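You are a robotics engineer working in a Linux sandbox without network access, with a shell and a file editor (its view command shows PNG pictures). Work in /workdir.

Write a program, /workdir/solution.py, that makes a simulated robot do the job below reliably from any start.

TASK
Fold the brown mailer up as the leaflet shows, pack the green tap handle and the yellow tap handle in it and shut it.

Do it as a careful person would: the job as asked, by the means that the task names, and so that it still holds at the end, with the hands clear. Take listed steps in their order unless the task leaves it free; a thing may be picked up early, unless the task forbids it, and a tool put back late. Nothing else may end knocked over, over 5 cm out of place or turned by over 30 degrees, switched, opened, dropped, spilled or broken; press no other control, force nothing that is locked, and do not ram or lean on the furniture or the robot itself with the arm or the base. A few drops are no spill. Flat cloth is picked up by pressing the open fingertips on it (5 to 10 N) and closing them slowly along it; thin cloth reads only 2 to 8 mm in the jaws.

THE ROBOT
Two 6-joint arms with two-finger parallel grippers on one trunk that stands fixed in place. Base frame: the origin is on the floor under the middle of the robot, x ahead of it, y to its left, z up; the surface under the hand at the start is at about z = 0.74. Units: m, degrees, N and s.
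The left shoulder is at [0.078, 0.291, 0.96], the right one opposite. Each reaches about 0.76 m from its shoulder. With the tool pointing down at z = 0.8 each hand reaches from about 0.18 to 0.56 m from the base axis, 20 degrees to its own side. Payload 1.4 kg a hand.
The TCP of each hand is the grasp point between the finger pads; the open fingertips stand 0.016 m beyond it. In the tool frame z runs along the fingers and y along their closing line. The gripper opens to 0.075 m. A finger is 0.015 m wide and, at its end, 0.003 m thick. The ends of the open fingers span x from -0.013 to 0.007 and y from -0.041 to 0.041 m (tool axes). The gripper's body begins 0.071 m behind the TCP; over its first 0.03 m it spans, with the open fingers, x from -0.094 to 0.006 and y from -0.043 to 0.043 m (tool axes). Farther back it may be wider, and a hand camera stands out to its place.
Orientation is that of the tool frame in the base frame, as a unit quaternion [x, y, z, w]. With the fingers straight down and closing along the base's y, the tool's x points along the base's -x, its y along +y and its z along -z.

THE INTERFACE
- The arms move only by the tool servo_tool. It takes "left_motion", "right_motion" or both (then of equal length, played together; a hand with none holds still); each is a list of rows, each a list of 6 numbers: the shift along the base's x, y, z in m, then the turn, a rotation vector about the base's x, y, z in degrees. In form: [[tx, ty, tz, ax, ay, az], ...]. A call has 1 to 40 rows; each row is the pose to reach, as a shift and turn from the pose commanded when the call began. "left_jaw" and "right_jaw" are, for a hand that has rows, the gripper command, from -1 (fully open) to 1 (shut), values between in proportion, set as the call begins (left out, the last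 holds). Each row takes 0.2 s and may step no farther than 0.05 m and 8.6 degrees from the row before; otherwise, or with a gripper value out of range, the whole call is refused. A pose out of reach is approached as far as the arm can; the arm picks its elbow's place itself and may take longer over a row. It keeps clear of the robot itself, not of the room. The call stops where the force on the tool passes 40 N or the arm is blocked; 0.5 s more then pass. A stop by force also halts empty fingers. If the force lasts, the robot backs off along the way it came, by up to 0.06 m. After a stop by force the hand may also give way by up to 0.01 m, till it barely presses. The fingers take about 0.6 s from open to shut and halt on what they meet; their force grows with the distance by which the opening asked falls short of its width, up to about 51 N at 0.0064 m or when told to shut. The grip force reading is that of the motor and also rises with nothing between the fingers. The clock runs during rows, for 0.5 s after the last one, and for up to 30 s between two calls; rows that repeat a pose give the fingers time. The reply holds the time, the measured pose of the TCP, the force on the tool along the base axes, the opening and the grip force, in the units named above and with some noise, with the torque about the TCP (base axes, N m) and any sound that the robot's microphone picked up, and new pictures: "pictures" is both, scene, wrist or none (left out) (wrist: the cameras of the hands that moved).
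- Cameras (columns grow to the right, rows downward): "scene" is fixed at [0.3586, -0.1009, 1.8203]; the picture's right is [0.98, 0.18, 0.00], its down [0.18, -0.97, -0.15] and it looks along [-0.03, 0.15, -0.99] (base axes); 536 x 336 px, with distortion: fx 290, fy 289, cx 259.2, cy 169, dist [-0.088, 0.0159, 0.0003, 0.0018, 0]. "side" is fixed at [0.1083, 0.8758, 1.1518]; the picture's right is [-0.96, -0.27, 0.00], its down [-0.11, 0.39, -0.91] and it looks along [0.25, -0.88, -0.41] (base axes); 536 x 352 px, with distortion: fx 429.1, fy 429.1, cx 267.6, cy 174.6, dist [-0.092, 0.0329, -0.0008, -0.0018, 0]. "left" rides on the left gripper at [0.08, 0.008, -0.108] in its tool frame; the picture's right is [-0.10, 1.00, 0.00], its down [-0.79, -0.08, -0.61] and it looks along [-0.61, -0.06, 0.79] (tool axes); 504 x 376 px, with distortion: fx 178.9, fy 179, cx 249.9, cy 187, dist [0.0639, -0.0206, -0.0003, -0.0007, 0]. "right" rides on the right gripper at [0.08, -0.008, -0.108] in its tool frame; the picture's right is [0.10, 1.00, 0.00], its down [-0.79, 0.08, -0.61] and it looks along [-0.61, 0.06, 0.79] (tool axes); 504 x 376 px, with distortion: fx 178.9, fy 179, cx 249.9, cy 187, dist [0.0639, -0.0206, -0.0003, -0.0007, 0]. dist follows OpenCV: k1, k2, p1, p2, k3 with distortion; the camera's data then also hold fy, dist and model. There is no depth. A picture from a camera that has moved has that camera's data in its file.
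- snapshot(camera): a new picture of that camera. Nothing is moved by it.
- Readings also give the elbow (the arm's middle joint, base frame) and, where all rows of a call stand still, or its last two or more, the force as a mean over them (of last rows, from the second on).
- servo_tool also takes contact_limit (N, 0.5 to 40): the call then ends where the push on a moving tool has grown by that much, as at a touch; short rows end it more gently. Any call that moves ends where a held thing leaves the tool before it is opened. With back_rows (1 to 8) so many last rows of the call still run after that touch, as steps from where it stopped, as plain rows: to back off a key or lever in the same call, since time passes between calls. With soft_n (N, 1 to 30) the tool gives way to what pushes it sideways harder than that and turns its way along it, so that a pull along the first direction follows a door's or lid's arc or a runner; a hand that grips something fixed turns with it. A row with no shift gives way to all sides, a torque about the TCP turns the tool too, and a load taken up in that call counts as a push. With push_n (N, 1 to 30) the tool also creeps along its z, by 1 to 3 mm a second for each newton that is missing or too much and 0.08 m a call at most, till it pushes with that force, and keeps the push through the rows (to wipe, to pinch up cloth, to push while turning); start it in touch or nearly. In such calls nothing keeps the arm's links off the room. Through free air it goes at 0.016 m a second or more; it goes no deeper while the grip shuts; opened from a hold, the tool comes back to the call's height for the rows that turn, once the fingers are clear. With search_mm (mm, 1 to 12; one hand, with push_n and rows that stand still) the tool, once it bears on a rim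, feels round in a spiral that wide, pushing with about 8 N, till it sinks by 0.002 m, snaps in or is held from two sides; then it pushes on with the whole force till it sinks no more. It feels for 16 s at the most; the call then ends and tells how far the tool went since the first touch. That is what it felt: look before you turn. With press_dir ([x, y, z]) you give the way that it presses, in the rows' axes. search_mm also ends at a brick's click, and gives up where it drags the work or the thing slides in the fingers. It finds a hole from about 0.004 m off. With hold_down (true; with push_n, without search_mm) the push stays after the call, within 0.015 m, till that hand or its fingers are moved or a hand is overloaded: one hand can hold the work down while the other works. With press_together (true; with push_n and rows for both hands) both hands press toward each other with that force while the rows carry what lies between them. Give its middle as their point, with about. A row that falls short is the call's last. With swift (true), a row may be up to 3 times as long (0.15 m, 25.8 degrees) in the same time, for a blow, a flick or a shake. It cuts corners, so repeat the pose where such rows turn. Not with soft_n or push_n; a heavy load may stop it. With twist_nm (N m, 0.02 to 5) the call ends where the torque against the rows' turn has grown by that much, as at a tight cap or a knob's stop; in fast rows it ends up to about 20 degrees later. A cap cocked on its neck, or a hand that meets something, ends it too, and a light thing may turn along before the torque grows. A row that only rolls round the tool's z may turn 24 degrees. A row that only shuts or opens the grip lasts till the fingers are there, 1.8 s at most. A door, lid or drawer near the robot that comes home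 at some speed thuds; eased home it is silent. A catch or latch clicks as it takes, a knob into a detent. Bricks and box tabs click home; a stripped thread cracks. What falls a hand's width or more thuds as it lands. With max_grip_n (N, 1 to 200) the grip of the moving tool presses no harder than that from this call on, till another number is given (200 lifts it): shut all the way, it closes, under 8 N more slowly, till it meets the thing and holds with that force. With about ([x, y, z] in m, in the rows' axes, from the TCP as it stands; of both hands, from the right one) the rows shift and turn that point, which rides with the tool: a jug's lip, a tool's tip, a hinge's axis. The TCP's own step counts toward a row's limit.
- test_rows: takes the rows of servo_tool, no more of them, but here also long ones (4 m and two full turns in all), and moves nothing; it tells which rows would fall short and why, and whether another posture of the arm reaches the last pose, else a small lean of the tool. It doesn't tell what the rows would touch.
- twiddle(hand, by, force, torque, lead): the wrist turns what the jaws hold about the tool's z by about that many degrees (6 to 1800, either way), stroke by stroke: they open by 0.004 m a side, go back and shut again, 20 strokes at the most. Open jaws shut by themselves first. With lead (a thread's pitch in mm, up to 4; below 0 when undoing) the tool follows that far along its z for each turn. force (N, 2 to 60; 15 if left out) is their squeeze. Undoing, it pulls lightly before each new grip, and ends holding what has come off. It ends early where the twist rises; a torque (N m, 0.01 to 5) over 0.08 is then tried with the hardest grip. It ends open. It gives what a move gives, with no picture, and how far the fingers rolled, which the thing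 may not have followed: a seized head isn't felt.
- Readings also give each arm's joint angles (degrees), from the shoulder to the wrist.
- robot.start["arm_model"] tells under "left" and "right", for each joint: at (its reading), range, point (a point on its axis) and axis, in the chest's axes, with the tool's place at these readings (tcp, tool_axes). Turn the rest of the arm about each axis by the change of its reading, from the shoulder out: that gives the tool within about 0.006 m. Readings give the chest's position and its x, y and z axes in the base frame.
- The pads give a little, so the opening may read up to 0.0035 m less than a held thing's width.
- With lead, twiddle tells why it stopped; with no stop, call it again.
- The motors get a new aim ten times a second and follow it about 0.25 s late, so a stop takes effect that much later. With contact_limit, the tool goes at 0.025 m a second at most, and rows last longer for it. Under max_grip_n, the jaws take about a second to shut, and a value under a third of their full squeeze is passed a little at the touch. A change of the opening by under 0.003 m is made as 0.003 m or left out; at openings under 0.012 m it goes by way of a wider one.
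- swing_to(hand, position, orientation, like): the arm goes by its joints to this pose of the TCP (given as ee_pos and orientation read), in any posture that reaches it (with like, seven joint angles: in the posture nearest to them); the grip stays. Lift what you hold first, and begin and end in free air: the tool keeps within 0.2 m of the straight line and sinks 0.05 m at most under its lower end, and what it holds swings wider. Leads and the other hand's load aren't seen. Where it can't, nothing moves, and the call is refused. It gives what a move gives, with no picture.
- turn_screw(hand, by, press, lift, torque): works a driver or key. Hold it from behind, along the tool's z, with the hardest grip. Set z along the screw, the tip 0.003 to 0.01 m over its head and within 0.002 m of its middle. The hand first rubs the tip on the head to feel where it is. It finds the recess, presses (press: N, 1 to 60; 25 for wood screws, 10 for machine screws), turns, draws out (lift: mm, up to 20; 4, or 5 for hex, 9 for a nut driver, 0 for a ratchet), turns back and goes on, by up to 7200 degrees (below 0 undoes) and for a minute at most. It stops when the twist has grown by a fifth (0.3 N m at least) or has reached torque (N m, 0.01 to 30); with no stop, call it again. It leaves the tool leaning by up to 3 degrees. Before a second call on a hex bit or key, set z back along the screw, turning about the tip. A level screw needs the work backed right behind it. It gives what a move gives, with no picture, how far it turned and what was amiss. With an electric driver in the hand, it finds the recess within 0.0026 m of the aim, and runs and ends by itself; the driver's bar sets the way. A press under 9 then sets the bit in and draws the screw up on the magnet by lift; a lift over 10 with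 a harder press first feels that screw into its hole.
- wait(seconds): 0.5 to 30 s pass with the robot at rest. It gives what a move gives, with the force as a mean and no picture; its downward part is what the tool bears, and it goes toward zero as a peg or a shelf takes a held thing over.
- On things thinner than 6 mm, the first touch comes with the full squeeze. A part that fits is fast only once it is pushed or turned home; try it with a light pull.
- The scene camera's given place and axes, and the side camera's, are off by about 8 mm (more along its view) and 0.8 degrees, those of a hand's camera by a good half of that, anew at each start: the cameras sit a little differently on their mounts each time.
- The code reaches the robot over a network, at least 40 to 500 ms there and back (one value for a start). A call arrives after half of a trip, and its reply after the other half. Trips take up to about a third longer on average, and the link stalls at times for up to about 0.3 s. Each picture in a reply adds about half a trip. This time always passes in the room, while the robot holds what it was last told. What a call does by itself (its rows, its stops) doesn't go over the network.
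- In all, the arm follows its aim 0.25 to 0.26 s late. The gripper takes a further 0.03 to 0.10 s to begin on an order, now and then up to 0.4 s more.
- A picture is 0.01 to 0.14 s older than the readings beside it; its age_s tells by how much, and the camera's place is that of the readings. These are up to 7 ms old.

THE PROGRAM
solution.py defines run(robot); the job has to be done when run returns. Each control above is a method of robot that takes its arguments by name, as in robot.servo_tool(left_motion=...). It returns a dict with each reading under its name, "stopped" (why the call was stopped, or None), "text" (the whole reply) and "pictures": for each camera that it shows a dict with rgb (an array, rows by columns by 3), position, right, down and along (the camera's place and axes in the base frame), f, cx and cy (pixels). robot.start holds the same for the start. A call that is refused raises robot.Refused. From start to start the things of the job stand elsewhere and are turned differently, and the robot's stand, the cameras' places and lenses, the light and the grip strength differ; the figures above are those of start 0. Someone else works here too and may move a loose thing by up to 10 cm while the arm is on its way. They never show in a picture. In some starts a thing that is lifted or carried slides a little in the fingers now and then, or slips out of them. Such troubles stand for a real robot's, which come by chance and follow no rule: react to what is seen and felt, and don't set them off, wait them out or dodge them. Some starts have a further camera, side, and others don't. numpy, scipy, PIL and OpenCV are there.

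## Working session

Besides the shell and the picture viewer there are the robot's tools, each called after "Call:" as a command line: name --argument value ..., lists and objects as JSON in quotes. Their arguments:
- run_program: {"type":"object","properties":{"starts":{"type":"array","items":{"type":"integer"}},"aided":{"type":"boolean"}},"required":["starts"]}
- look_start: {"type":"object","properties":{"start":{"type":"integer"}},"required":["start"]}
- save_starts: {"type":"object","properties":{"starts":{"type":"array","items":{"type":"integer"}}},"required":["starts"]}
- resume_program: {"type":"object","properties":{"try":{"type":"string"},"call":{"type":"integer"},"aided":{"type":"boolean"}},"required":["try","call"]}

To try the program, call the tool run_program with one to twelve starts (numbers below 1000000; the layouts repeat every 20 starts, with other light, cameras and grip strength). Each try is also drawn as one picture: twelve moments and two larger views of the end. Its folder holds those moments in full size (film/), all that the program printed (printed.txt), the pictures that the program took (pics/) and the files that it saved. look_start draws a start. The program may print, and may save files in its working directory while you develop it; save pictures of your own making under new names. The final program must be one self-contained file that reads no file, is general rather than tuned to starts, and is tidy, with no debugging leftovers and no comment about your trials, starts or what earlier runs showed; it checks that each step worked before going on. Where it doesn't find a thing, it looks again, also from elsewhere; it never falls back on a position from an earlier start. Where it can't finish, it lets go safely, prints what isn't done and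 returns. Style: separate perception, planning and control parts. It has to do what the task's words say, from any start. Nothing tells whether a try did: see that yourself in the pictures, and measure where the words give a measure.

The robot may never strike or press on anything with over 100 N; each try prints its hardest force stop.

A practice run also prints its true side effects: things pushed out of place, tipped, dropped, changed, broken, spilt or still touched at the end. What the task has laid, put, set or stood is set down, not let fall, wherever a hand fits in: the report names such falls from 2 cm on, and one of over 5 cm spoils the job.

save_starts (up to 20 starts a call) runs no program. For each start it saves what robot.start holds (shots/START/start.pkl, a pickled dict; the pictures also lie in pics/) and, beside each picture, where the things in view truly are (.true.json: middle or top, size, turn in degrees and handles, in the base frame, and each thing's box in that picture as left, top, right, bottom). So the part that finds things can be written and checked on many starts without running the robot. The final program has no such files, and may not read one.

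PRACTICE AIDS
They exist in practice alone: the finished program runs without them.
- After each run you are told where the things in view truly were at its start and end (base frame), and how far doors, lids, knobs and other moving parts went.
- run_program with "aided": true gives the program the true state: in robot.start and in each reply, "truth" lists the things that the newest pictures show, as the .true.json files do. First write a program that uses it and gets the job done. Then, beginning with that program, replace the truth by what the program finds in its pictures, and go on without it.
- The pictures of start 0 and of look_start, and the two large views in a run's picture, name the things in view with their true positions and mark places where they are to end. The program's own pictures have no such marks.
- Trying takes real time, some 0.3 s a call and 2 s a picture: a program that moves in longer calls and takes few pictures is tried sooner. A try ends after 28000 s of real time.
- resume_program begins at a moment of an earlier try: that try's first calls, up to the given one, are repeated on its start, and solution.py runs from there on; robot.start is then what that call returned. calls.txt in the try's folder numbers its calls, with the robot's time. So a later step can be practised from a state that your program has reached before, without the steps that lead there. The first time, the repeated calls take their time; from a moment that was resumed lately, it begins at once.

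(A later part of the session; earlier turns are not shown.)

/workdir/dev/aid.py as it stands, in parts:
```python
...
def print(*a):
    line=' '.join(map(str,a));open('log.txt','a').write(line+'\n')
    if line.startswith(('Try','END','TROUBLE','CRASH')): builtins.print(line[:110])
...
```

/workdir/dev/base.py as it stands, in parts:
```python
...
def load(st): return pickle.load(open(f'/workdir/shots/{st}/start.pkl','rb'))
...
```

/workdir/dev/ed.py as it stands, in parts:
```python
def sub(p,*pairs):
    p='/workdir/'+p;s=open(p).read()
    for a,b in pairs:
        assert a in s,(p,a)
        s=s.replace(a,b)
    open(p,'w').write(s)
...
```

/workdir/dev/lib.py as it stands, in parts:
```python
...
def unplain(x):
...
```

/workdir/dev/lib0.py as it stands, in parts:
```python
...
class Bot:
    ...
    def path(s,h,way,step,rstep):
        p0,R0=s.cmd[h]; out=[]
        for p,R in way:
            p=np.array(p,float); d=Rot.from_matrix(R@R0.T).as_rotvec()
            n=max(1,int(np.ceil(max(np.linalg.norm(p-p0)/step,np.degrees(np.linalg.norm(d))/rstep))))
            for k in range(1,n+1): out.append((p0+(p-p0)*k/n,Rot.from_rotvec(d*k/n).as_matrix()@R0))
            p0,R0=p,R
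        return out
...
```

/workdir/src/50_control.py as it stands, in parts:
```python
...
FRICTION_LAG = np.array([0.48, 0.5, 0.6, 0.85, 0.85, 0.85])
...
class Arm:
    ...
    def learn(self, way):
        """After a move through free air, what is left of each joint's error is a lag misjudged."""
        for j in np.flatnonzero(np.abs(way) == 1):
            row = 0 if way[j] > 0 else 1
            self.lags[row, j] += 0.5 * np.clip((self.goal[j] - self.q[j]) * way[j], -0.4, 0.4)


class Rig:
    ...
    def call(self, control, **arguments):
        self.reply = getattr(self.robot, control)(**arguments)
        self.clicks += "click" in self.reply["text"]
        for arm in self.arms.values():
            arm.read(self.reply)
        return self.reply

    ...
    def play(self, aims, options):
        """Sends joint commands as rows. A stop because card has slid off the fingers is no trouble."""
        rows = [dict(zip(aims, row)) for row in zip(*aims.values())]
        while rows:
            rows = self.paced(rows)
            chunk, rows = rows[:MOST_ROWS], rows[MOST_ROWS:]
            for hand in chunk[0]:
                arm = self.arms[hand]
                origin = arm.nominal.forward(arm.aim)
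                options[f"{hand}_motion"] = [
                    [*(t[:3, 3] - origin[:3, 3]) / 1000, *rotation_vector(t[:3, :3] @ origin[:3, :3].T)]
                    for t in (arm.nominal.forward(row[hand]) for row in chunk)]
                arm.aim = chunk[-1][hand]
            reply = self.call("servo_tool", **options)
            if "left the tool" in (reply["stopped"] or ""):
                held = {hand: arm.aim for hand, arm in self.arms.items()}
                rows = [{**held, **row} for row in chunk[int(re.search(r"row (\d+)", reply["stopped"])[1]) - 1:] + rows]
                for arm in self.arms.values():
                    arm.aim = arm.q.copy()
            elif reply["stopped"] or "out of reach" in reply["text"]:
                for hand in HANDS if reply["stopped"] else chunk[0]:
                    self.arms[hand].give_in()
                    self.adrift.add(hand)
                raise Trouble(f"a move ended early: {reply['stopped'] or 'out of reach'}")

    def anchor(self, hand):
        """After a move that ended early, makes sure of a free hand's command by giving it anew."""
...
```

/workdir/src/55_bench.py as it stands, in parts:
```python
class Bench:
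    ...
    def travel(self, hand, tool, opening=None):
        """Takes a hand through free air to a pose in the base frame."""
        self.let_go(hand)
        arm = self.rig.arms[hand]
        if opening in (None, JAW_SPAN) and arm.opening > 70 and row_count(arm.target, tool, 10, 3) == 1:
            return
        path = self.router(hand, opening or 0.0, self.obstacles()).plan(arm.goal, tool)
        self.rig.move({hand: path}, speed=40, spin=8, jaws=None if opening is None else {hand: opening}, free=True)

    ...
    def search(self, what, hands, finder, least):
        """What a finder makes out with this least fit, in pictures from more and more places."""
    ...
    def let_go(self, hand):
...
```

```bash
cd /workdir/dev; cat > w2.py <<'E'
from base import *
for run in sys.argv[1:]:
    print(run)
    for f in sorted(glob.glob(f'/workdir/runs/{run}/step*.pkl')):
        j=unplain(pickle.load(open(f,'rb'))['job'])
        print(f[-6:-4],*[' '.join(f'{a:4.1f}/{b:4.1f}' for a,b in arm.lags.T)+'  |' for arm in j.rig.arms.values()])
E
python3 w2.py 102_start407 102_start405 102_start410 095_start228; grep -n "STOP\|REACH\|^==" ../runs/102_start407/log.txt | cut -c1-140
```

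```text
102_start407
01  0.5/ 0.5  0.4/ 0.4  0.6/ 0.5  1.2/ 1.9  1.2/ 1.2  1.4/ 1.7  |  0.5/ 0.5  0.6/ 0.5  0.6/ 0.7  1.2/ 1.3  1.0/ 1.1  1.4/ 1.7  |
02  0.4/ 0.6  0.1/ 0.3  0.9/ 0.6  1.1/ 1.3  1.1/ 1.0  1.0/ 1.3  |  0.4/ 0.6  0.5/ 0.2  0.5/ 0.8  1.1/ 1.5  0.9/ 0.8  1.1/ 1.4  |
03  0.5/ 0.8  0.3/ 0.7  0.8/ 0.4  1.0/ 1.4  1.0/ 1.0  1.2/ 1.0  |  0.4/ 0.7  0.5/ 0.5  0.5/ 0.8  0.7/ 1.0  0.8/ 0.9  1.4/ 1.2  |
04  0.5/ 0.8  0.3/ 0.6  0.8/ 0.4  1.0/ 1.4  0.9/ 0.8  1.1/ 1.1  |  0.3/ 0.6  0.4/ 0.6  0.8/ 0.3  0.9/ 1.0  0.8/ 1.0  1.1/ 1.0  |
05  0.5/ 0.8  0.3/ 0.6  0.8/ 0.5  1.0/ 1.4  0.9/ 1.0  1.1/ 1.1  |  0.3/ 0.6  0.5/ 0.4  0.8/ 0.5  0.9/ 1.1  1.0/ 1.2  1.3/ 1.1  |
06  0.5/ 0.8  0.3/ 0.3  0.7/ 0.5  1.2/ 1.4  0.9/ 0.9  1.2/ 1.0  |  0.6/ 0.6  0.5/ 0.3  0.6/ 0.7  1.1/ 1.2  0.7/ 0.8  1.3/ 1.2  |
07  0.4/ 0.9  0.4/ 0.6  0.6/ 0.8  1.2/ 1.0  0.8/ 1.0  1.0/ 1.0  |  0.6/ 0.5  0.6/ 0.1  0.6/ 0.7  1.0/ 1.6  1.0/ 1.1  1.4/ 1.3  |
08  0.3/ 1.0  0.4/ 0.5  0.6/ 0.7  1.2/ 1.1  0.8/ 1.2  1.0/ 1.2  |  0.6/ 0.6  0.7/ 0.4  0.2/ 0.9  1.2/ 1.3  0.7/ 1.0  1.3/ 1.1  |
09  0.4/ 1.0  0.4/ 0.8  0.7/ 0.9  1.3/ 1.2  0.4/ 1.1  0.7/ 1.2  |  0.6/ 0.6  0.4/ 0.4  0.5/ 0.6  0.8/ 1.4  0.6/ 0.9  1.4/ 1.0  |
10  0.4/ 0.8  0.4/ 0.8  0.7/ 0.8  1.5/ 1.2  0.4/ 1.3  0.7/ 1.3  |  0.8/ 0.5  1.0/ 0.1 -0.7/ 3.4  3.8/ 0.2  0.4/ 1.1  0.6/ 2.2  |
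11  0.7/ 0.6  0.1/ 0.6  0.7/ 0.7  1.3/ 1.2  0.8/ 1.3  1.1/ 1.3  |  0.7/ 0.2  1.5/-0.4 -1.5/ 5.0  4.7/-0.4  0.9/ 1.1  0.9/ 1.8  |
12  0.6/ 0.6  0.1/ 0.4  0.7/ 0.6  1.2/ 1.3  0.9/ 1.2  1.4/ 1.1  |  0.7/ 0.0  1.3/-0.4 -1.6/ 5.8  4.8/-0.8  1.1/ 0.9  0.6/ 1.3  |
102_start405
01  0.4/ 0.6  0.4/ 0.5  0.7/ 0.5  1.5/ 1.6  1.0/ 1.5  1.6/ 1.8  |  0.1/ 0.4  0.5/ 0.3  0.6/ 0.8  1.2/ 1.3  1.0/ 1.2  1.4/ 1.7  |
02  0.3/ 0.7  0.4/ 0.3  0.4/ 0.5  1.1/ 0.9  0.8/ 1.3  1.1/ 1.4  |  0.3/ 0.3  0.8/ 0.5  0.6/ 0.6  0.8/ 1.0  0.8/ 1.2  1.2/ 1.3  |
03  0.6/ 0.8  0.2/ 0.7  0.5/ 0.5  1.3/ 0.8  0.9/ 1.2  1.3/ 1.2  |  0.4/ 0.7  0.7/ 0.5  0.4/ 0.7  1.0/ 0.9  1.1/ 1.3  1.3/ 1.4  |
04  0.7/ 0.8  0.4/ 0.6  0.3/ 0.6  1.4/ 1.0  0.9/ 1.1  1.2/ 1.0  |  0.2/ 0.7  0.6/ 0.5 -0.0/ 1.0  1.5/ 0.3  1.0/ 1.2  0.9/ 1.3  |
05  0.7/ 0.8  0.5/ 0.6  0.3/ 0.6  1.4/ 1.0  0.9/ 1.2  1.3/ 1.0  |  0.2/ 0.8  0.7/ 0.4  0.2/ 1.2  1.5/ 0.3  1.2/ 1.4  1.1/ 1.5  |
06  0.5/ 0.7  0.6/ 0.5  0.2/ 0.8  1.6/ 1.1  0.8/ 1.1  1.2/ 0.9  |  0.5/ 0.9  0.4/ 0.7  0.6/ 1.0  1.3/ 0.5  0.9/ 0.9  1.2/ 1.5  |
07  0.4/ 0.8  0.7/ 0.4  0.3/ 0.5  1.0/ 0.9  1.0/ 1.2  1.5/ 1.0  |  0.4/ 0.6  0.5/ 0.4  0.4/ 0.9  1.3/ 1.0  1.1/ 1.2  1.3/ 1.1  |
08  0.6/ 0.8  0.5/ 0.7  0.1/ 0.8  1.7/ 0.6  1.0/ 1.1  1.5/ 1.0  |  0.3/ 0.6  0.1/ 1.0  1.3/ 0.8  1.0/ 1.1  0.7/ 1.0  1.3/ 1.0  |
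09  1.0/ 0.7  0.5/ 0.4 -0.1/ 0.9  1.6/ 0.9  0.8/ 1.1  1.2/ 0.7  |  0.4/ 0.6 -0.1/ 1.0  1.0/ 0.6  0.8/ 0.9  0.7/ 1.0  1.7/ 1.0  |
10  1.0/ 0.6  0.7/ 0.4 -0.1/ 1.1  1.8/ 0.9  0.8/ 1.3  1.2/ 0.9  |  0.2/ 0.7  0.6/ 0.6  0.3/ 0.8  1.4/ 0.5  0.6/ 1.2  0.9/ 1.3  |
11  0.7/ 0.5  0.1/ 0.9  0.3/ 1.0  1.2/ 0.5  0.9/ 1.4  1.3/ 1.2  |  0.0/ 0.6  0.5/ 0.5  0.2/ 0.9  1.2/ 0.4  0.7/ 1.0  1.0/ 1.3  |
12  0.7/ 0.6  0.5/ 0.6  0.1/ 0.9  1.5/ 0.7  0.9/ 1.2  1.4/ 1.3  |  0.1/ 0.7  0.3/ 0.8  0.5/ 0.5  1.1/ 0.6  0.7/ 1.0  0.8/ 1.2  |
102_start410
01  0.3/ 0.6  0.5/ 0.8  0.7/ 0.5  1.0/ 1.4  1.1/ 1.2  1.5/ 1.7  |  0.3/ 0.5  0.5/ 0.3  0.7/ 0.7  1.1/ 1.3  0.9/ 1.3  1.5/ 1.7  |
02  0.7/ 0.8  0.1/ 0.7  1.0/ 0.5  1.2/ 1.2  0.9/ 0.8  1.1/ 1.2  |  0.5/ 0.5  0.3/ 0.4  0.4/ 0.4  0.9/ 1.0  0.9/ 1.1  1.2/ 1.6  |
03  0.6/ 0.5  0.6/ 0.5  0.0/ 0.9  1.3/ 0.9  0.8/ 0.9  1.6/ 1.1  |  0.4/ 0.4  0.3/ 0.5  0.3/ 0.7  0.8/ 1.0  0.9/ 0.9  1.5/ 1.2  |
04  0.4/ 0.6  0.6/ 0.5  0.1/ 1.4  1.1/ 1.0  1.0/ 0.9  1.2/ 0.9  |  0.4/ 0.2  1.1/ 0.2 -0.1/ 1.5  1.7/ 0.2  1.0/ 0.9  0.9/ 1.3  |
05  0.4/ 0.6  0.6/ 0.5  0.1/ 1.2  1.1/ 1.0  1.0/ 0.9  1.3/ 0.9  |  0.3/ 0.3  0.9/ 0.4  0.1/ 1.3  1.7/ 0.6  1.0/ 1.1  1.1/ 1.3  |
06  0.7/ 0.7  0.8/ 0.1 -0.1/ 1.9  1.6/ 0.3  0.8/ 1.0  1.4/ 0.9  |  0.4/ 0.3  0.2/ 0.5  0.3/ 0.5  1.1/ 0.8  0.8/ 0.7  1.1/ 0.9  |
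07  0.4/ 0.9  0.7/ 0.5 -0.0/ 0.7  1.2/ 0.8  0.7/ 0.9  1.5/ 1.0  |  0.6/ 0.4  0.4/ 0.5  0.4/ 0.9  1.4/ 1.0  1.2/ 1.0  1.4/ 1.2  |
08  0.6/ 0.7  0.7/ 0.5  0.2/ 0.9  1.1/ 0.7  0.9/ 0.9  1.2/ 0.9  |  0.5/ 0.5  0.2/ 0.6  0.3/ 0.7  1.1/ 0.8  0.9/ 0.9  1.3/ 1.1  |
09  0.8/ 0.7  0.7/ 0.5  0.1/ 1.1  1.1/ 0.8  0.8/ 1.2  1.2/ 0.9  |  0.5/ 0.5  0.4/ 0.4  0.1/ 0.6  1.0/ 0.6  0.8/ 1.1  1.6/ 1.1  |
10  0.8/ 0.5  0.9/ 0.5  0.1/ 1.3  1.3/ 0.8  0.8/ 1.4  1.2/ 1.1  |  0.4/ 0.5  0.4/ 0.8  0.5/ 0.6  1.0/ 0.7  0.7/ 1.0  1.2/ 0.9  |
11  1.0/ 0.5  0.2/ 0.5 -0.1/ 1.6  1.0/ 0.7  1.0/ 1.1  1.2/ 1.0  |  0.8/ 0.3  0.6/ 0.4  0.5/ 1.2  1.2/ 0.8  1.0/ 0.8  1.5/ 1.1  |
12  0.9/ 0.6  0.6/ 0.5 -0.1/ 1.4  1.2/ 0.9  1.0/ 1.2  1.5/ 1.0  |  0.7/ 0.5  0.4/ 0.5  0.3/ 0.9  1.0/ 0.5  0.9/ 0.9  1.3/ 1.2  |
095_start228
01  0.4/ 0.6  0.7/ 0.5  0.8/ 0.6  0.9/ 1.3  1.0/ 1.4  1.5/ 1.8  |  0.5/ 0.3  0.7/ 0.5  0.5/ 0.7  1.3/ 1.2  1.1/ 1.3  1.3/ 1.4  |
02  0.3/ 0.7  0.3/ 0.4  0.9/ 0.7  0.8/ 0.9  1.0/ 1.2  1.2/ 1.5  |  0.5/ 0.3  0.7/ 0.3  0.2/ 1.0  1.4/ 1.1  1.0/ 1.0  0.9/ 1.5  |
03  0.3/ 0.6  0.7/ 0.5  0.4/ 1.1  0.9/ 0.7  0.9/ 1.2  1.3/ 1.3  |  0.5/ 0.7  0.5/ 0.2  0.2/ 1.0  1.0/ 0.5  0.9/ 1.1  0.8/ 1.0  |
04  0.4/ 0.8  0.5/ 0.7  0.3/ 0.7  0.9/ 0.6  1.0/ 1.3  1.0/ 1.1  |  0.4/ 0.6  0.7/ 0.2 -0.0/ 1.1  1.5/ 0.6  0.7/ 1.0  0.6/ 1.3  |
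05  0.4/ 0.9  0.5/ 0.7  0.3/ 0.6  1.0/ 0.6  1.0/ 1.3  1.1/ 1.1  |  0.5/ 0.6  0.7/ 0.3  0.2/ 1.3  1.5/ 0.6  0.7/ 1.2  0.8/ 1.3  |
06  0.5/ 0.8  0.5/ 0.4 -0.1/ 0.7  1.4/ 0.5  0.9/ 1.1  1.3/ 1.1  |  0.2/ 0.6  0.8/ 0.1  0.1/ 1.1  1.4/ 0.6  0.9/ 1.1  0.7/ 1.0  |
07  0.7/ 0.6  0.5/ 0.3  0.7/ 0.5  0.9/ 0.9  0.9/ 1.2  1.6/ 1.2  |  0.4/ 0.5  0.7/ 0.5  0.5/ 1.0  1.3/ 1.0  1.0/ 1.1  1.0/ 1.3  |
08  0.8/ 0.6  0.4/ 0.5  0.5/ 1.0  1.1/ 0.6  1.0/ 1.0  1.5/ 1.0  |  0.2/ 0.8  0.4/ 0.8  0.7/ 0.8  1.1/ 0.8  0.9/ 0.9  0.7/ 1.0  |
09  0.8/ 0.5  0.7/ 0.5  0.5/ 0.8  0.9/ 1.1  0.6/ 1.0  1.2/ 0.9  |  0.2/ 0.8  0.5/ 0.6  0.5/ 0.8  1.2/ 0.9  0.7/ 1.0  1.1/ 1.2  |
10  0.8/ 0.4  0.9/ 0.5  0.5/ 1.0  1.1/ 1.1  0.6/ 1.2  1.2/ 1.1  |  0.9/ 0.2  0.7/ 0.5 -0.4/ 3.0  3.6/-0.3  0.9/ 0.9  0.6/ 1.2  |
11  0.7/ 0.6  0.6/ 0.5  0.5/ 1.2  0.9/ 0.8  1.0/ 1.3  1.4/ 0.9  |  0.8/-0.0  1.3/-0.0 -1.1/ 4.5  4.9/-1.2  1.7/ 1.0  1.2/ 0.8  |
12  0.6/ 0.6  0.5/ 0.3  0.3/ 1.0  1.1/ 0.8  0.9/ 1.1  1.6/ 1.2  |  0.9/-0.1  1.1/ 0.3 -1.1/ 5.2  4.7/-1.6  1.7/ 0.8  1.0/ 0.8  |
1:== 0 find the things and calibrate the arms call 0 t 0
3:== 1 lay the handles aside call 50 t 82
20:== 2 square the blank up call 107 t 154
25:== 3 crease the front and back walls call 178 t 298
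33:== 4 raise the back wall call 245 t 432
35:== 5 fold its ears in call 268 t 488
40:== 6 raise the front wall call 332 t 601
44:== 7 fold its ears in call 394 t 714
49:== 8 roll the left wall in call 457 t 831
71:  STOP stopped in row 4 (left hand): the held thing left the tool; the commanded pose is now the measured o
80:== 9 roll the right wall in call 608 t 980
112:== 10 pack the handles call 765 t 1125
135:== 11 fold the tuck flap call 834 t 1231
141:== 12 fold the wings call 872 t 1298
```

```bash
cd /workdir/dev; sed -n '80,112p' ../runs/102_start407/log.txt | cut -c1-150; cat > w3.py <<'E'
from base import *
run=sys.argv[1]
for f in sorted(glob.glob(f'/workdir/runs/{run}/log*.pkl'))[int(sys.argv[2]):int(sys.argv[3])]:
    d=pickle.load(open(f,'rb'));j=unplain(d['job'])
    print(f[-7:-4],d['by'][:12].ljust(12),*[' '.join(f'{a:4.1f}/{b:4.1f}' for a,b in arm.lags.T[:4])+str((arm.aim-arm.q).round(1))+'  |' for arm in j.rig.arms.values()])
E
python3 w3.py 102_start407 32 50; grep -rn "commanded" ../runs/10*/log.txt | cut -c1-220 | head -5
```

```text
== 9 roll the right wall in call 608 t 980
35 roll_second_side c612 [431.5, 0.5, 2.7] d[1, 0, 0] e[-0.9, 2.4, 0.4] fit246 Rbe=86 Rfe=88 | 
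36 raise_side c625 [430.8, 6.9, 2.3] d[-1, 6, 0] e[-1.6, 0.8, 0.0] fit238  | 
  pinch a side wall 2.1
37 raise_side c643 [430.1, 5.8, 1.8] d[-1, -1, 0] e[-1.3, 1.7, 0.6] fit244 Rt=22 | 
  c651 r -5,109,62 m-1,-1,-1 p0,1,0 o0 box1,-2,0 Rbe=89 Ro=87
  c655 r -5,102,68 m0,-3,3 p0,2,-1 o20 box1,-2,0 Ro=90 Rt=33 Ri=3
  c659 r -5,101,68 m0,-3,3 p0,2,-1 o20 box1,-2,0 
  c663 r -10,101,70 m5,-4,1 p-1,2,0 o20 box1,-2,0 Rt=30
  c667 r -2,100,71 m-3,-5,-1 p1,2,0 o20 box2,-2,0 
  c671 r -12,96,58 m7,-6,11 p0,6,-10 o25 box2,-2,0 Rt=67 Ri=8
  c675 r -16,94,45 m11,-4,17 p0,5,-13 o29 box1,-2,0 Rt=100 Ri=15
  c679 r -25,95,29 m20,-4,24 p0,1,-13 o34 box1,-2,0 Ri=41
  c683 r -11,95,42 m6,-4,11 p0,0,-3 o34 box4,-1,1 Ro=88 Rt=93 Ri=29
  c687 r -8,90,49 m4,-1,7 p0,0,-2 o48 box4,-1,1 Ro=83 Rt=82 Ri=24
  c691 r -11,83,48 m6,1,10 p0,0,-2 o54 box4,-1,1 Ro=86
  c695 r -12,85,42 m6,4,9 p0,-1,-3 o51 box4,-1,1 Rt=89 Ri=29
  c699 r -11,86,37 m5,3,8 p0,-1,-3 o48 box4,-1,1 Ri=38
  c703 r -11,89,30 m5,5,9 p0,-2,-2 o44 box4,-1,1 Rt=98
  c707 r -9,91,25 m3,3,7 p0,-2,-2 o38 box4,-1,1 Ri=49
  c711 r -9,92,24 m2,1,1 p0,0,0 o28 box4,-1,1 Ri=58
  c715 r -9,95,24 m2,-1,-2 p0,0,0 o20 box4,-1,1 Rt=84 Ri=81
  c719 r -9,100,25 m2,0,3 p0,0,0 o8 box4,0,1 Rt=67 Ri=113
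  c724 r -12,100,22 m3,0,3 p0,0,-14 o8 box4,0,1 
  c729 r -12,100,22 m3,0,3 p0,0,-14 o8 box4,0,1 
  c733 r -10,99,24 m-2,-1,-2 p0,0,0 o8 box4,0,1 
  c738 r -10,100,26 m3,0,3 p0,0,0 o8 box4,0,0 
  c743 r -12,100,21 m3,0,4 p0,0,-14 o8 box3,-1,0 
  CLICK 744 ['heard: click']
  c748 r -13,100,13 m4,0,12 p0,0,-14 o10 box3,-1,0 Rt=82 Ri=98
  c752 r -12,100,11 m-1,0,2 p0,0,0 o9 box3,-1,0 
  c757 r -13,100,10 m0,0,4 p0,0,-10 o8 box3,-1,0 
== 10 pack the handles call 765 t 1125
033 press_ears    0.5/ 0.9  0.5/ 0.5  0.5/ 0.9  1.1/ 1.3[-0.1 -0.2 -0.1  0.6 -0.2 -0.1]  |  0.6/ 0.6  0.4/ 0.4  0.5/ 0.6  0.8/ 1.4[ 0.5  3.4  2.   1.7  9.4 -0.1]  |
034 press_ears    0.5/ 0.9  0.5/ 0.5  0.5/ 0.9  1.1/ 1.3[-0.1 -0.2 -0.   0.6 -0.2 -0.1]  |  0.6/ 0.6  0.4/ 0.4  0.5/ 0.6  0.8/ 1.4[ 0.4  3.6  2.1  1.6  8.8 -0.2]  |
035 roll_second_  0.4/ 1.0  0.4/ 0.8  0.7/ 0.9  1.3/ 1.2[ 0.1  2.9  1.3  1.9 -0.2  0.3]  |  0.6/ 0.6  0.6/ 0.4  0.5/ 0.8  1.0/ 1.4[-0.1  1.2 -2.9  2.1 -0.  -1.1]  |
036 raise_side    0.4/ 1.0  0.4/ 0.8  0.7/ 0.9  1.3/ 1.2[ 0.3  3.   1.3  1.3 -0.9  1.1]  |  0.6/ 0.6  0.8/ 0.5  0.1/ 1.6  1.8/ 1.0[ 0.   0.9 -1.7  1.9 -0.6 -0.2]  |
037 raise_side    0.4/ 1.0  0.4/ 0.8  0.7/ 0.9  1.3/ 1.2[ 0.3  3.   1.3  1.4 -0.5  1.4]  |  0.7/ 0.5  1.1/ 0.2 -0.5/ 2.8  3.2/ 0.4[-0.2  0.6 -1.2  1.1 -0.4 -0. ]  |
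038 pack_handles  0.4/ 0.8  0.4/ 0.8  0.7/ 0.8  1.5/ 1.2[ 0.7 -0.3  0.1  0.4 -0.4 -0. ]  |  0.8/ 0.5  1.0/ 0.1 -0.7/ 3.4  3.8/ 0.2[-0.3  0.1 -0.8  0.6 -0.3  0. ]  |
039 locate        0.4/ 0.8  0.4/ 0.8  0.7/ 0.8  1.5/ 1.2[ 0.7 -0.3  0.1  0.4 -0.4 -0. ]  |  0.8/ 0.5  1.0/ 0.1 -0.7/ 3.4  3.8/ 0.2[-0.3  0.1 -0.8  0.6 -0.3  0. ]  |
040 locate        0.4/ 0.8  0.4/ 0.6  0.5/ 0.8  1.4/ 1.2[ 0.   0.2 -0.5 -0.3  0.4 -0.4]  |  0.8/ 0.3  1.0/-0.1 -0.7/ 3.6  3.8/ 0.2[ 0.7  0.5 -0.5 -0.1  0.6  0.9]  |
041 locate        0.6/ 0.8  0.3/ 0.6  0.6/ 0.8  1.4/ 1.4[ 0.4 -0.4  0.1 -0.5  0.3  0.9]  |  0.8/ 0.3  1.0/-0.1 -0.7/ 3.6  3.8/ 0.2[ 0.6  0.4 -0.5  0.2  0.5  0.7]  |
042 locate        0.7/ 0.8  0.2/ 0.6  0.6/ 0.7  1.4/ 1.2[ 0.  -0.4  0.4 -0.4  0.1 -0.1]  |  0.8/ 0.3  1.0/-0.1 -0.7/ 3.6  3.8/ 0.2[ 0.7  0.5 -0.8  0.3  0.5  0.6]  |
043 pack_handles  0.7/ 0.7  0.1/ 0.6  0.8/ 0.7  1.4/ 1.2[ 0.2 -0.5  0.4 -0.4 -0.1  0.5]  |  0.8/ 0.3  1.0/-0.1 -0.7/ 3.6  3.8/ 0.2[ 0.7  0.5 -0.8  0.3  0.5  0.6]  |
044 pack_handles  0.7/ 0.7  0.1/ 0.6  0.8/ 0.7  1.4/ 1.2[ 0.2 -0.4  0.3 -0.3 -0.1  0.5]  |  0.6/ 0.3  1.2/-0.1 -0.7/ 3.8  3.8/ 0.0[-0.5  1.1 -2.   1.8 -0.5  0.1]  |
045 locate        0.7/ 0.7  0.1/ 0.6  0.8/ 0.7  1.4/ 1.2[ 0.2 -0.4  0.3 -0.3 -0.1  0.5]  |  0.6/ 0.3  1.2/-0.1 -0.7/ 3.8  3.8/ 0.0[-0.5  1.1 -2.   1.8 -0.5  0.1]  |
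046 locate        0.7/ 0.6  0.1/ 0.6  0.7/ 0.7  1.3/ 1.2[ 0.2 -0.3 -0.3 -0.1  0.1 -0.5]  |  0.6/ 0.1  1.2/-0.3 -0.9/ 3.8  3.7/ 0.0[ 0.5  0.4 -0.8 -0.1  0.9  0.5]  |
047 locate        0.7/ 0.6  0.1/ 0.6  0.7/ 0.7  1.3/ 1.2[ 0.2 -0.3 -0.3 -0.1  0.1 -0.5]  |  0.6/ 0.1  1.1/-0.3 -1.1/ 3.8  3.7/-0.2[ 0.1 -0.6 -0.9  0.9  0.3  0.7]  |
048 locate        0.7/ 0.6  0.1/ 0.6  0.7/ 0.7  1.3/ 1.2[ 0.1 -0.2 -0.2 -0.1  0.1 -0.3]  |  0.7/ 0.2  1.5/-0.3 -1.3/ 5.0  4.7/-0.4[-0.   0.7 -3.1  1.4  0.   0.5]  |
049 pack_handles  0.7/ 0.6  0.1/ 0.6  0.7/ 0.7  1.3/ 1.2[ 0.1 -0.2 -0.1 -0.1  0.1 -0.4]  |  0.7/ 0.2  1.5/-0.4 -1.5/ 5.0  4.7/-0.4[-0.  -0.1 -1.7  1.  -0.3  0.4]  |
050 fold_tuck     0.5/ 0.6  0.2/ 0.6  0.7/ 0.7  1.3/ 1.1[-0.3 -0.  -0.2  0.2  0.2  0.5]  |  0.7/ 0.2  1.5/-0.4 -1.5/ 5.0  4.7/-0.4[-0.  -0.  -2.   1.4 -0.3  0.3]  |
../runs/102_start407/log.txt:71:  STOP stopped in row 4 (left hand): the held thing left the tool; the commanded pose is now the measured o
```

```bash
cd /workdir; head -3 runs/101_start407/calls.txt; grep -v "snapshot$\|servo_tool$" runs/101_start4*/calls.txt | cut -c1-200 | head -30; echo; grep -c STOP runs/09[0-9]*/log.txt runs/102*/log.txt | grep -v ":0" | head -40; grep -h STOP runs/*/log.txt | cut -c1-200 | sed 's/row [0-9]*/row N/' | sort | uniq -c | sort -rn | head
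```

```text
1 4.2 s servo_tool
2 4.3 s snapshot
3 6.2 s snapshot

runs/090_start213/log.txt:1
runs/090_start216/log.txt:1
runs/090_start217/log.txt:1
runs/090_start218/log.txt:1
runs/090_start219/log.txt:2
runs/090_start221/log.txt:2
runs/090_start222/log.txt:1
runs/090_start223/log.txt:1
runs/090_start224/log.txt:2
runs/092_start250/log.txt:2
runs/093_start290/log.txt:1
runs/094_start270/log.txt:3
runs/095_start226/log.txt:3
runs/095_start227/log.txt:2
runs/095_start228/log.txt:1
runs/095_start229/log.txt:1
runs/095_start231/log.txt:1
runs/095_start232/log.txt:1
runs/095_start234/log.txt:3
runs/095_start235/log.txt:2
runs/095_start243/log.txt:1
runs/095_start310/log.txt:3
runs/096_start220/log.txt:1
runs/102_start407/log.txt:1
     52   STOP stopped in row N (right hand): the held thing left the tool; the commanded pose is now the measured 
     14   STOP stopped in row N (left hand): the held thing left the tool; the commanded pose is now the measured o
      5   STOP stopped in row N (right hand): the force on the tool passed its limit at 40 N (the readings are from
      3   STOP stopped in row N (left hand): the force on the tool passed its limit at 40 N (the readings are from
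      2   STOP stopped in row N (left hand): the force on the tool passed its limit at 40 N (the readings are from 
      2   STOP stopped in row N (left hand): the arm was blocked; the commanded pose is now the measured one
      1   STOP stopped in row N (left hand): the force on the tool passed its limit at 50 N (the readings are from 
      1   STOP stopped in row N (left hand): the force on the tool passed its limit at 48 N (the readings are from
      1   STOP stopped in row N (left hand): the arm was blocked (forearm on something outside); the commanded pose
```

```bash
cd /workdir; cat dev/ed.py; python3 - <<'E'
import sys;sys.path.insert(0,'dev')
from ed import *
sub('src/50_control.py',
('''            reply = self.call("servo_tool", **options)
            if "left the tool" in (reply["stopped"] or ""):
                held = {hand: arm.aim for hand, arm in self.arms.items()}
                rows = [{**held, **row} for row in chunk[int(re.search(r"row (\\d+)", reply["stopped"])[1]) - 1:] + rows]
                for arm in self.arms.values():
                    arm.aim = arm.q.copy()
''','''            before = {hand: arm.q for hand, arm in self.arms.items()}
            reply = self.call("servo_tool", **options)
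            if "left the tool" in (reply["stopped"] or ""):
                held = {hand: arm.aim for hand, arm in self.arms.items()}
                rows = [{**held, **row} for row in chunk[int(re.search(r"row (\\d+)", reply["stopped"])[1]) - 1:] + rows]
                for hand, arm in self.arms.items():
                    arm.aim = arm.q if hand in chunk[0] else before[hand]
                    self.adrift.add(hand)
'''),
('''        """Sends joint commands as rows. A stop because card has slid off the fingers is no trouble."""''',
 '''        """Sends joint commands as rows. A stop because card has slid off the fingers is no trouble,
        but the robot then takes the places of both hands as their commands."""'''),
('''            self.lags[row, j] += 0.5 * np.clip((self.goal[j] - self.q[j]) * way[j], -0.4, 0.4)
''','''            self.lags[row, j] += 0.5 * np.clip((self.goal[j] - self.q[j]) * way[j], -0.4, 0.4)
        self.lags = np.clip(self.lags, 0, FRICTION_LAG + 0.9)
'''))
sub('src/55_bench.py',
('''        self.let_go(hand)
        arm = self.rig.arms[hand]
        if opening in''','''        self.let_go(hand)
        self.rig.anchor(hand)
        arm = self.rig.arms[hand]
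        if opening in'''))
E
grep -n "anchor" src/*.py; cat runs/101_start407/printed.txt | head -20; cat runs/101_start410/printed.txt | head; grep -B3 -A1 STOP runs/095_start22[6-9]/log.txt | cut -c1-150 | head -60
```

```text
def sub(p,*pairs):
    p='/workdir/'+p;s=open(p).read()
    for a,b in pairs:
        assert a in s,(p,a)
        s=s.replace(a,b)
    open(p,'w').write(s)
def cut(p,a,b,new):
    p='/workdir/'+p;s=open(p).read();i=s.index(a);j=s.index(b,i) if b else len(s)
    open(p,'w').write(s[:i]+new+s[j:])
src/50_control.py:197:    def anchor(self, hand):
src/55_bench.py:47:        self.rig.anchor(hand)
src/55_bench.py:192:            self.rig.anchor(hand)
Try 1 to roll the right wall in: the tab of the right wall does not click home.
Try 2 to roll the right wall in: the right wall does not roll over.
Try 3 to roll the right wall in: the right wall does not roll over.
Try 4 to roll the right wall in: the tab of the right wall does not click home.
Try 5 to roll the right wall in: the right wall does not roll over.
Try 6 to roll the right wall in: the right wall does not roll over.
Not done: roll the right wall in; pack the handles; fold the tuck flap; fold the wings; shut the lid.
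Try 1 to lay the handles aside: the left hand does not get over the green handle.
Try 1 to crease the front and back walls: the crease of the front stands at -1 degrees.
Try 1 to roll the right wall in: the tab of the right wall does not click home.
Try 2 to roll the right wall in: the tab of the right wall does not click home.
Try 3 to roll the right wall in: the tab of the right wall does not click home.
Try 4 to roll the right wall in: the tab of the right wall does not click home.
Try 5 to roll the right wall in: the tab of the right wall does not click home.
Try 6 to roll the right wall in: the tab of the right wall does not click home.
Not done: roll the right wall in; pack the handles; fold the tuck flap; fold the wings; shut the lid.
runs/095_start226/log.txt-63 shut_lid c947 [364.7, 1.7, 0.3] d[3, 2, 0] e[-2.5, 0.3, 0.3] fit241  | 
runs/095_start226/log.txt-64 back_box c956 [364.2, 1.4, 0.6] d[0, 0, 0] e[-3.0, -0.0, 0.5] fit182  | 
runs/095_start226/log.txt-65 lead_tuck_in c974 [362.9, 1.3, -0.2] d[-1, 0, -1] e[-4.3, -0.1, -0.3] fit100 lid=46 tuck=62 | 
runs/095_start226/log.txt:  STOP stopped in row 3 (right hand): the held thing left the tool; the commanded pose is now the measured 
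runs/095_start226/log.txt:  STOP stopped in row 1 (right hand): the held thing left the tool; the commanded pose is now the measured 
runs/095_start226/log.txt:  STOP stopped in row 3 (right hand): the held thing left the tool; the commanded pose is now the measured 
runs/095_start226/log.txt-66 lead_tuck_in c1000 [365.8, 1.6, 2.3] d[3, 0, 2] e[-3.4, -0.8, -0.8] fit129 lid=69 tuck=111 | tuck~94/111
--
runs/095_start227/log.txt-61 shut_lid c924 [361.6, -0.4, -0.2] d[0, 0, 0] e[-1.2, 1.3, 0.5] fit276  | 
runs/095_start227/log.txt-62 back_box c933 [361.0, -1.0, -0.1] d[-1, -1, 0] e[-0.9, 0.8, 0.7] fit224  | 
runs/095_start227/log.txt-63 lead_tuck_in c951 [359.6, -2.0, -0.6] d[-1, -1, 0] e[-2.3, -0.3, 0.2] fit109 lid=44 tuck=65 | 
runs/095_start227/log.txt:  STOP stopped in row 3 (right hand): the held thing left the tool; the commanded pose is now the measured 
runs/095_start227/log.txt:  STOP stopped in row 3 (right hand): the held thing left the tool; the commanded pose is now the measured 
runs/095_start227/log.txt-64 lead_tuck_in c976 [358.6, -2.1, -0.4] d[-1, 0, 0] e[-2.3, -0.3, -0.6] fit139 lid=63 tuck=121 | tuck~114/121
--
runs/095_start228/log.txt-  c574 l -10,87,34 m4,-3,5 p0,2,-2 o44 box0,2,1 Lt=98 Li=35
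runs/095_start228/log.txt-  c576 l -10,92,29 m4,-4,4 p0,2,-2 o38 box0,2,0 Li=47
runs/095_start228/log.txt-  c578 l -8,92,26 m2,-1,-2 p0,0,0 o26 box0,2,0 Li=58
runs/095_start228/log.txt:  STOP stopped in row 3 (left hand): the held thing left the tool; the commanded pose is now the measured o
runs/095_start228/log.txt-  c581 l -6,94,27 m-1,1,-4 p0,0,0 o19 box1,0,0 Lt=79 Li=88 Rbe=101 Rfe=99
--
runs/095_start229/log.txt-58 shut_lid c871 [366.8, 2.4, 0.3] d[5, 2, 0] e[-1.3, -0.4, -0.0] fit292  | 
runs/095_start229/log.txt-59 back_box c880 [366.2, 2.7, 0.5] d[-1, 0, 0] e[-0.9, -0.1, 0.1] fit244  | 
runs/095_start229/log.txt-60 lead_tuck_in c898 [364.8, 1.6, 0.5] d[-1, -1, 0] e[-2.3, -1.1, 0.1] fit100 lid=43 tuck=66 | 
runs/095_start229/log.txt:  STOP stopped in row 3 (right hand): the held thing left the tool; the commanded pose is now the measured 
runs/095_start229/log.txt-61 lead_tuck_in c922 [364.4, 1.5, 0.5] d[0, 0, 0] e[-1.8, -0.2, -0.9] fit147 lid=66 tuck=115 | tuck~94/115
```

```bash
cd /workdir; for r in 101_start410 101_start407; do python3 - <<E
L=[l.split() for l in open('runs/$r/calls.txt')]
out=[];n=0
for l in L[-420:]:
    if l[3]=='snapshot':
        if n: out.append(f'{n}x [{l[0]}]');n=0
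    else: n+=1
print('$r',len(L),' '.join(out),n)
E
done; cat dev/rolls.py
```

```text
101_start410 1384 59x [1026] 8x [1037] 59x [1099] 8x [1110] 59x [1172] 8x [1183] 58x [1244] 8x [1255] 56x [1314] 8x [1325] 57
101_start407 936 22x [539] 10x [552] 14x [569] 59x [631] 8x [642] 41x [686] 8x [697] 42x [742] 8x [753] 73x [829] 8x [840] 42x [885] 8x [896] 38
import sys,glob,re
for f in sorted(sum((glob.glob(f'/workdir/runs/{r}_*/log.txt') for r in sys.argv[1].split(',')),[])):
    L=open(f).read().split('\n');st={};n=0;row=None
    for l in L:
        for k,v in re.findall(r'(\w+)=(-?\d+)',l): st[k]=int(v)
        m=re.match(r'  c\d+ ([lr]) (\S+) m(\S+) p(\S+) o(\d+) (box\S+)?',l)
        if m:
            H=m[1].upper()
            if row is None: row=[];n=0
            n+=1
            if n in(1,5,6,7,8): row.append(f"{m[2]}{'' if n>1 else ' '+(m[6] or '')} t{st.get(H+'t',0)} i{st.get(H+'i',0)}"+(f" p{m[4]}" if n==5 else ''))
            if n==8: print(f[14:26],H,' | '.join(row))
        else: row=None
```

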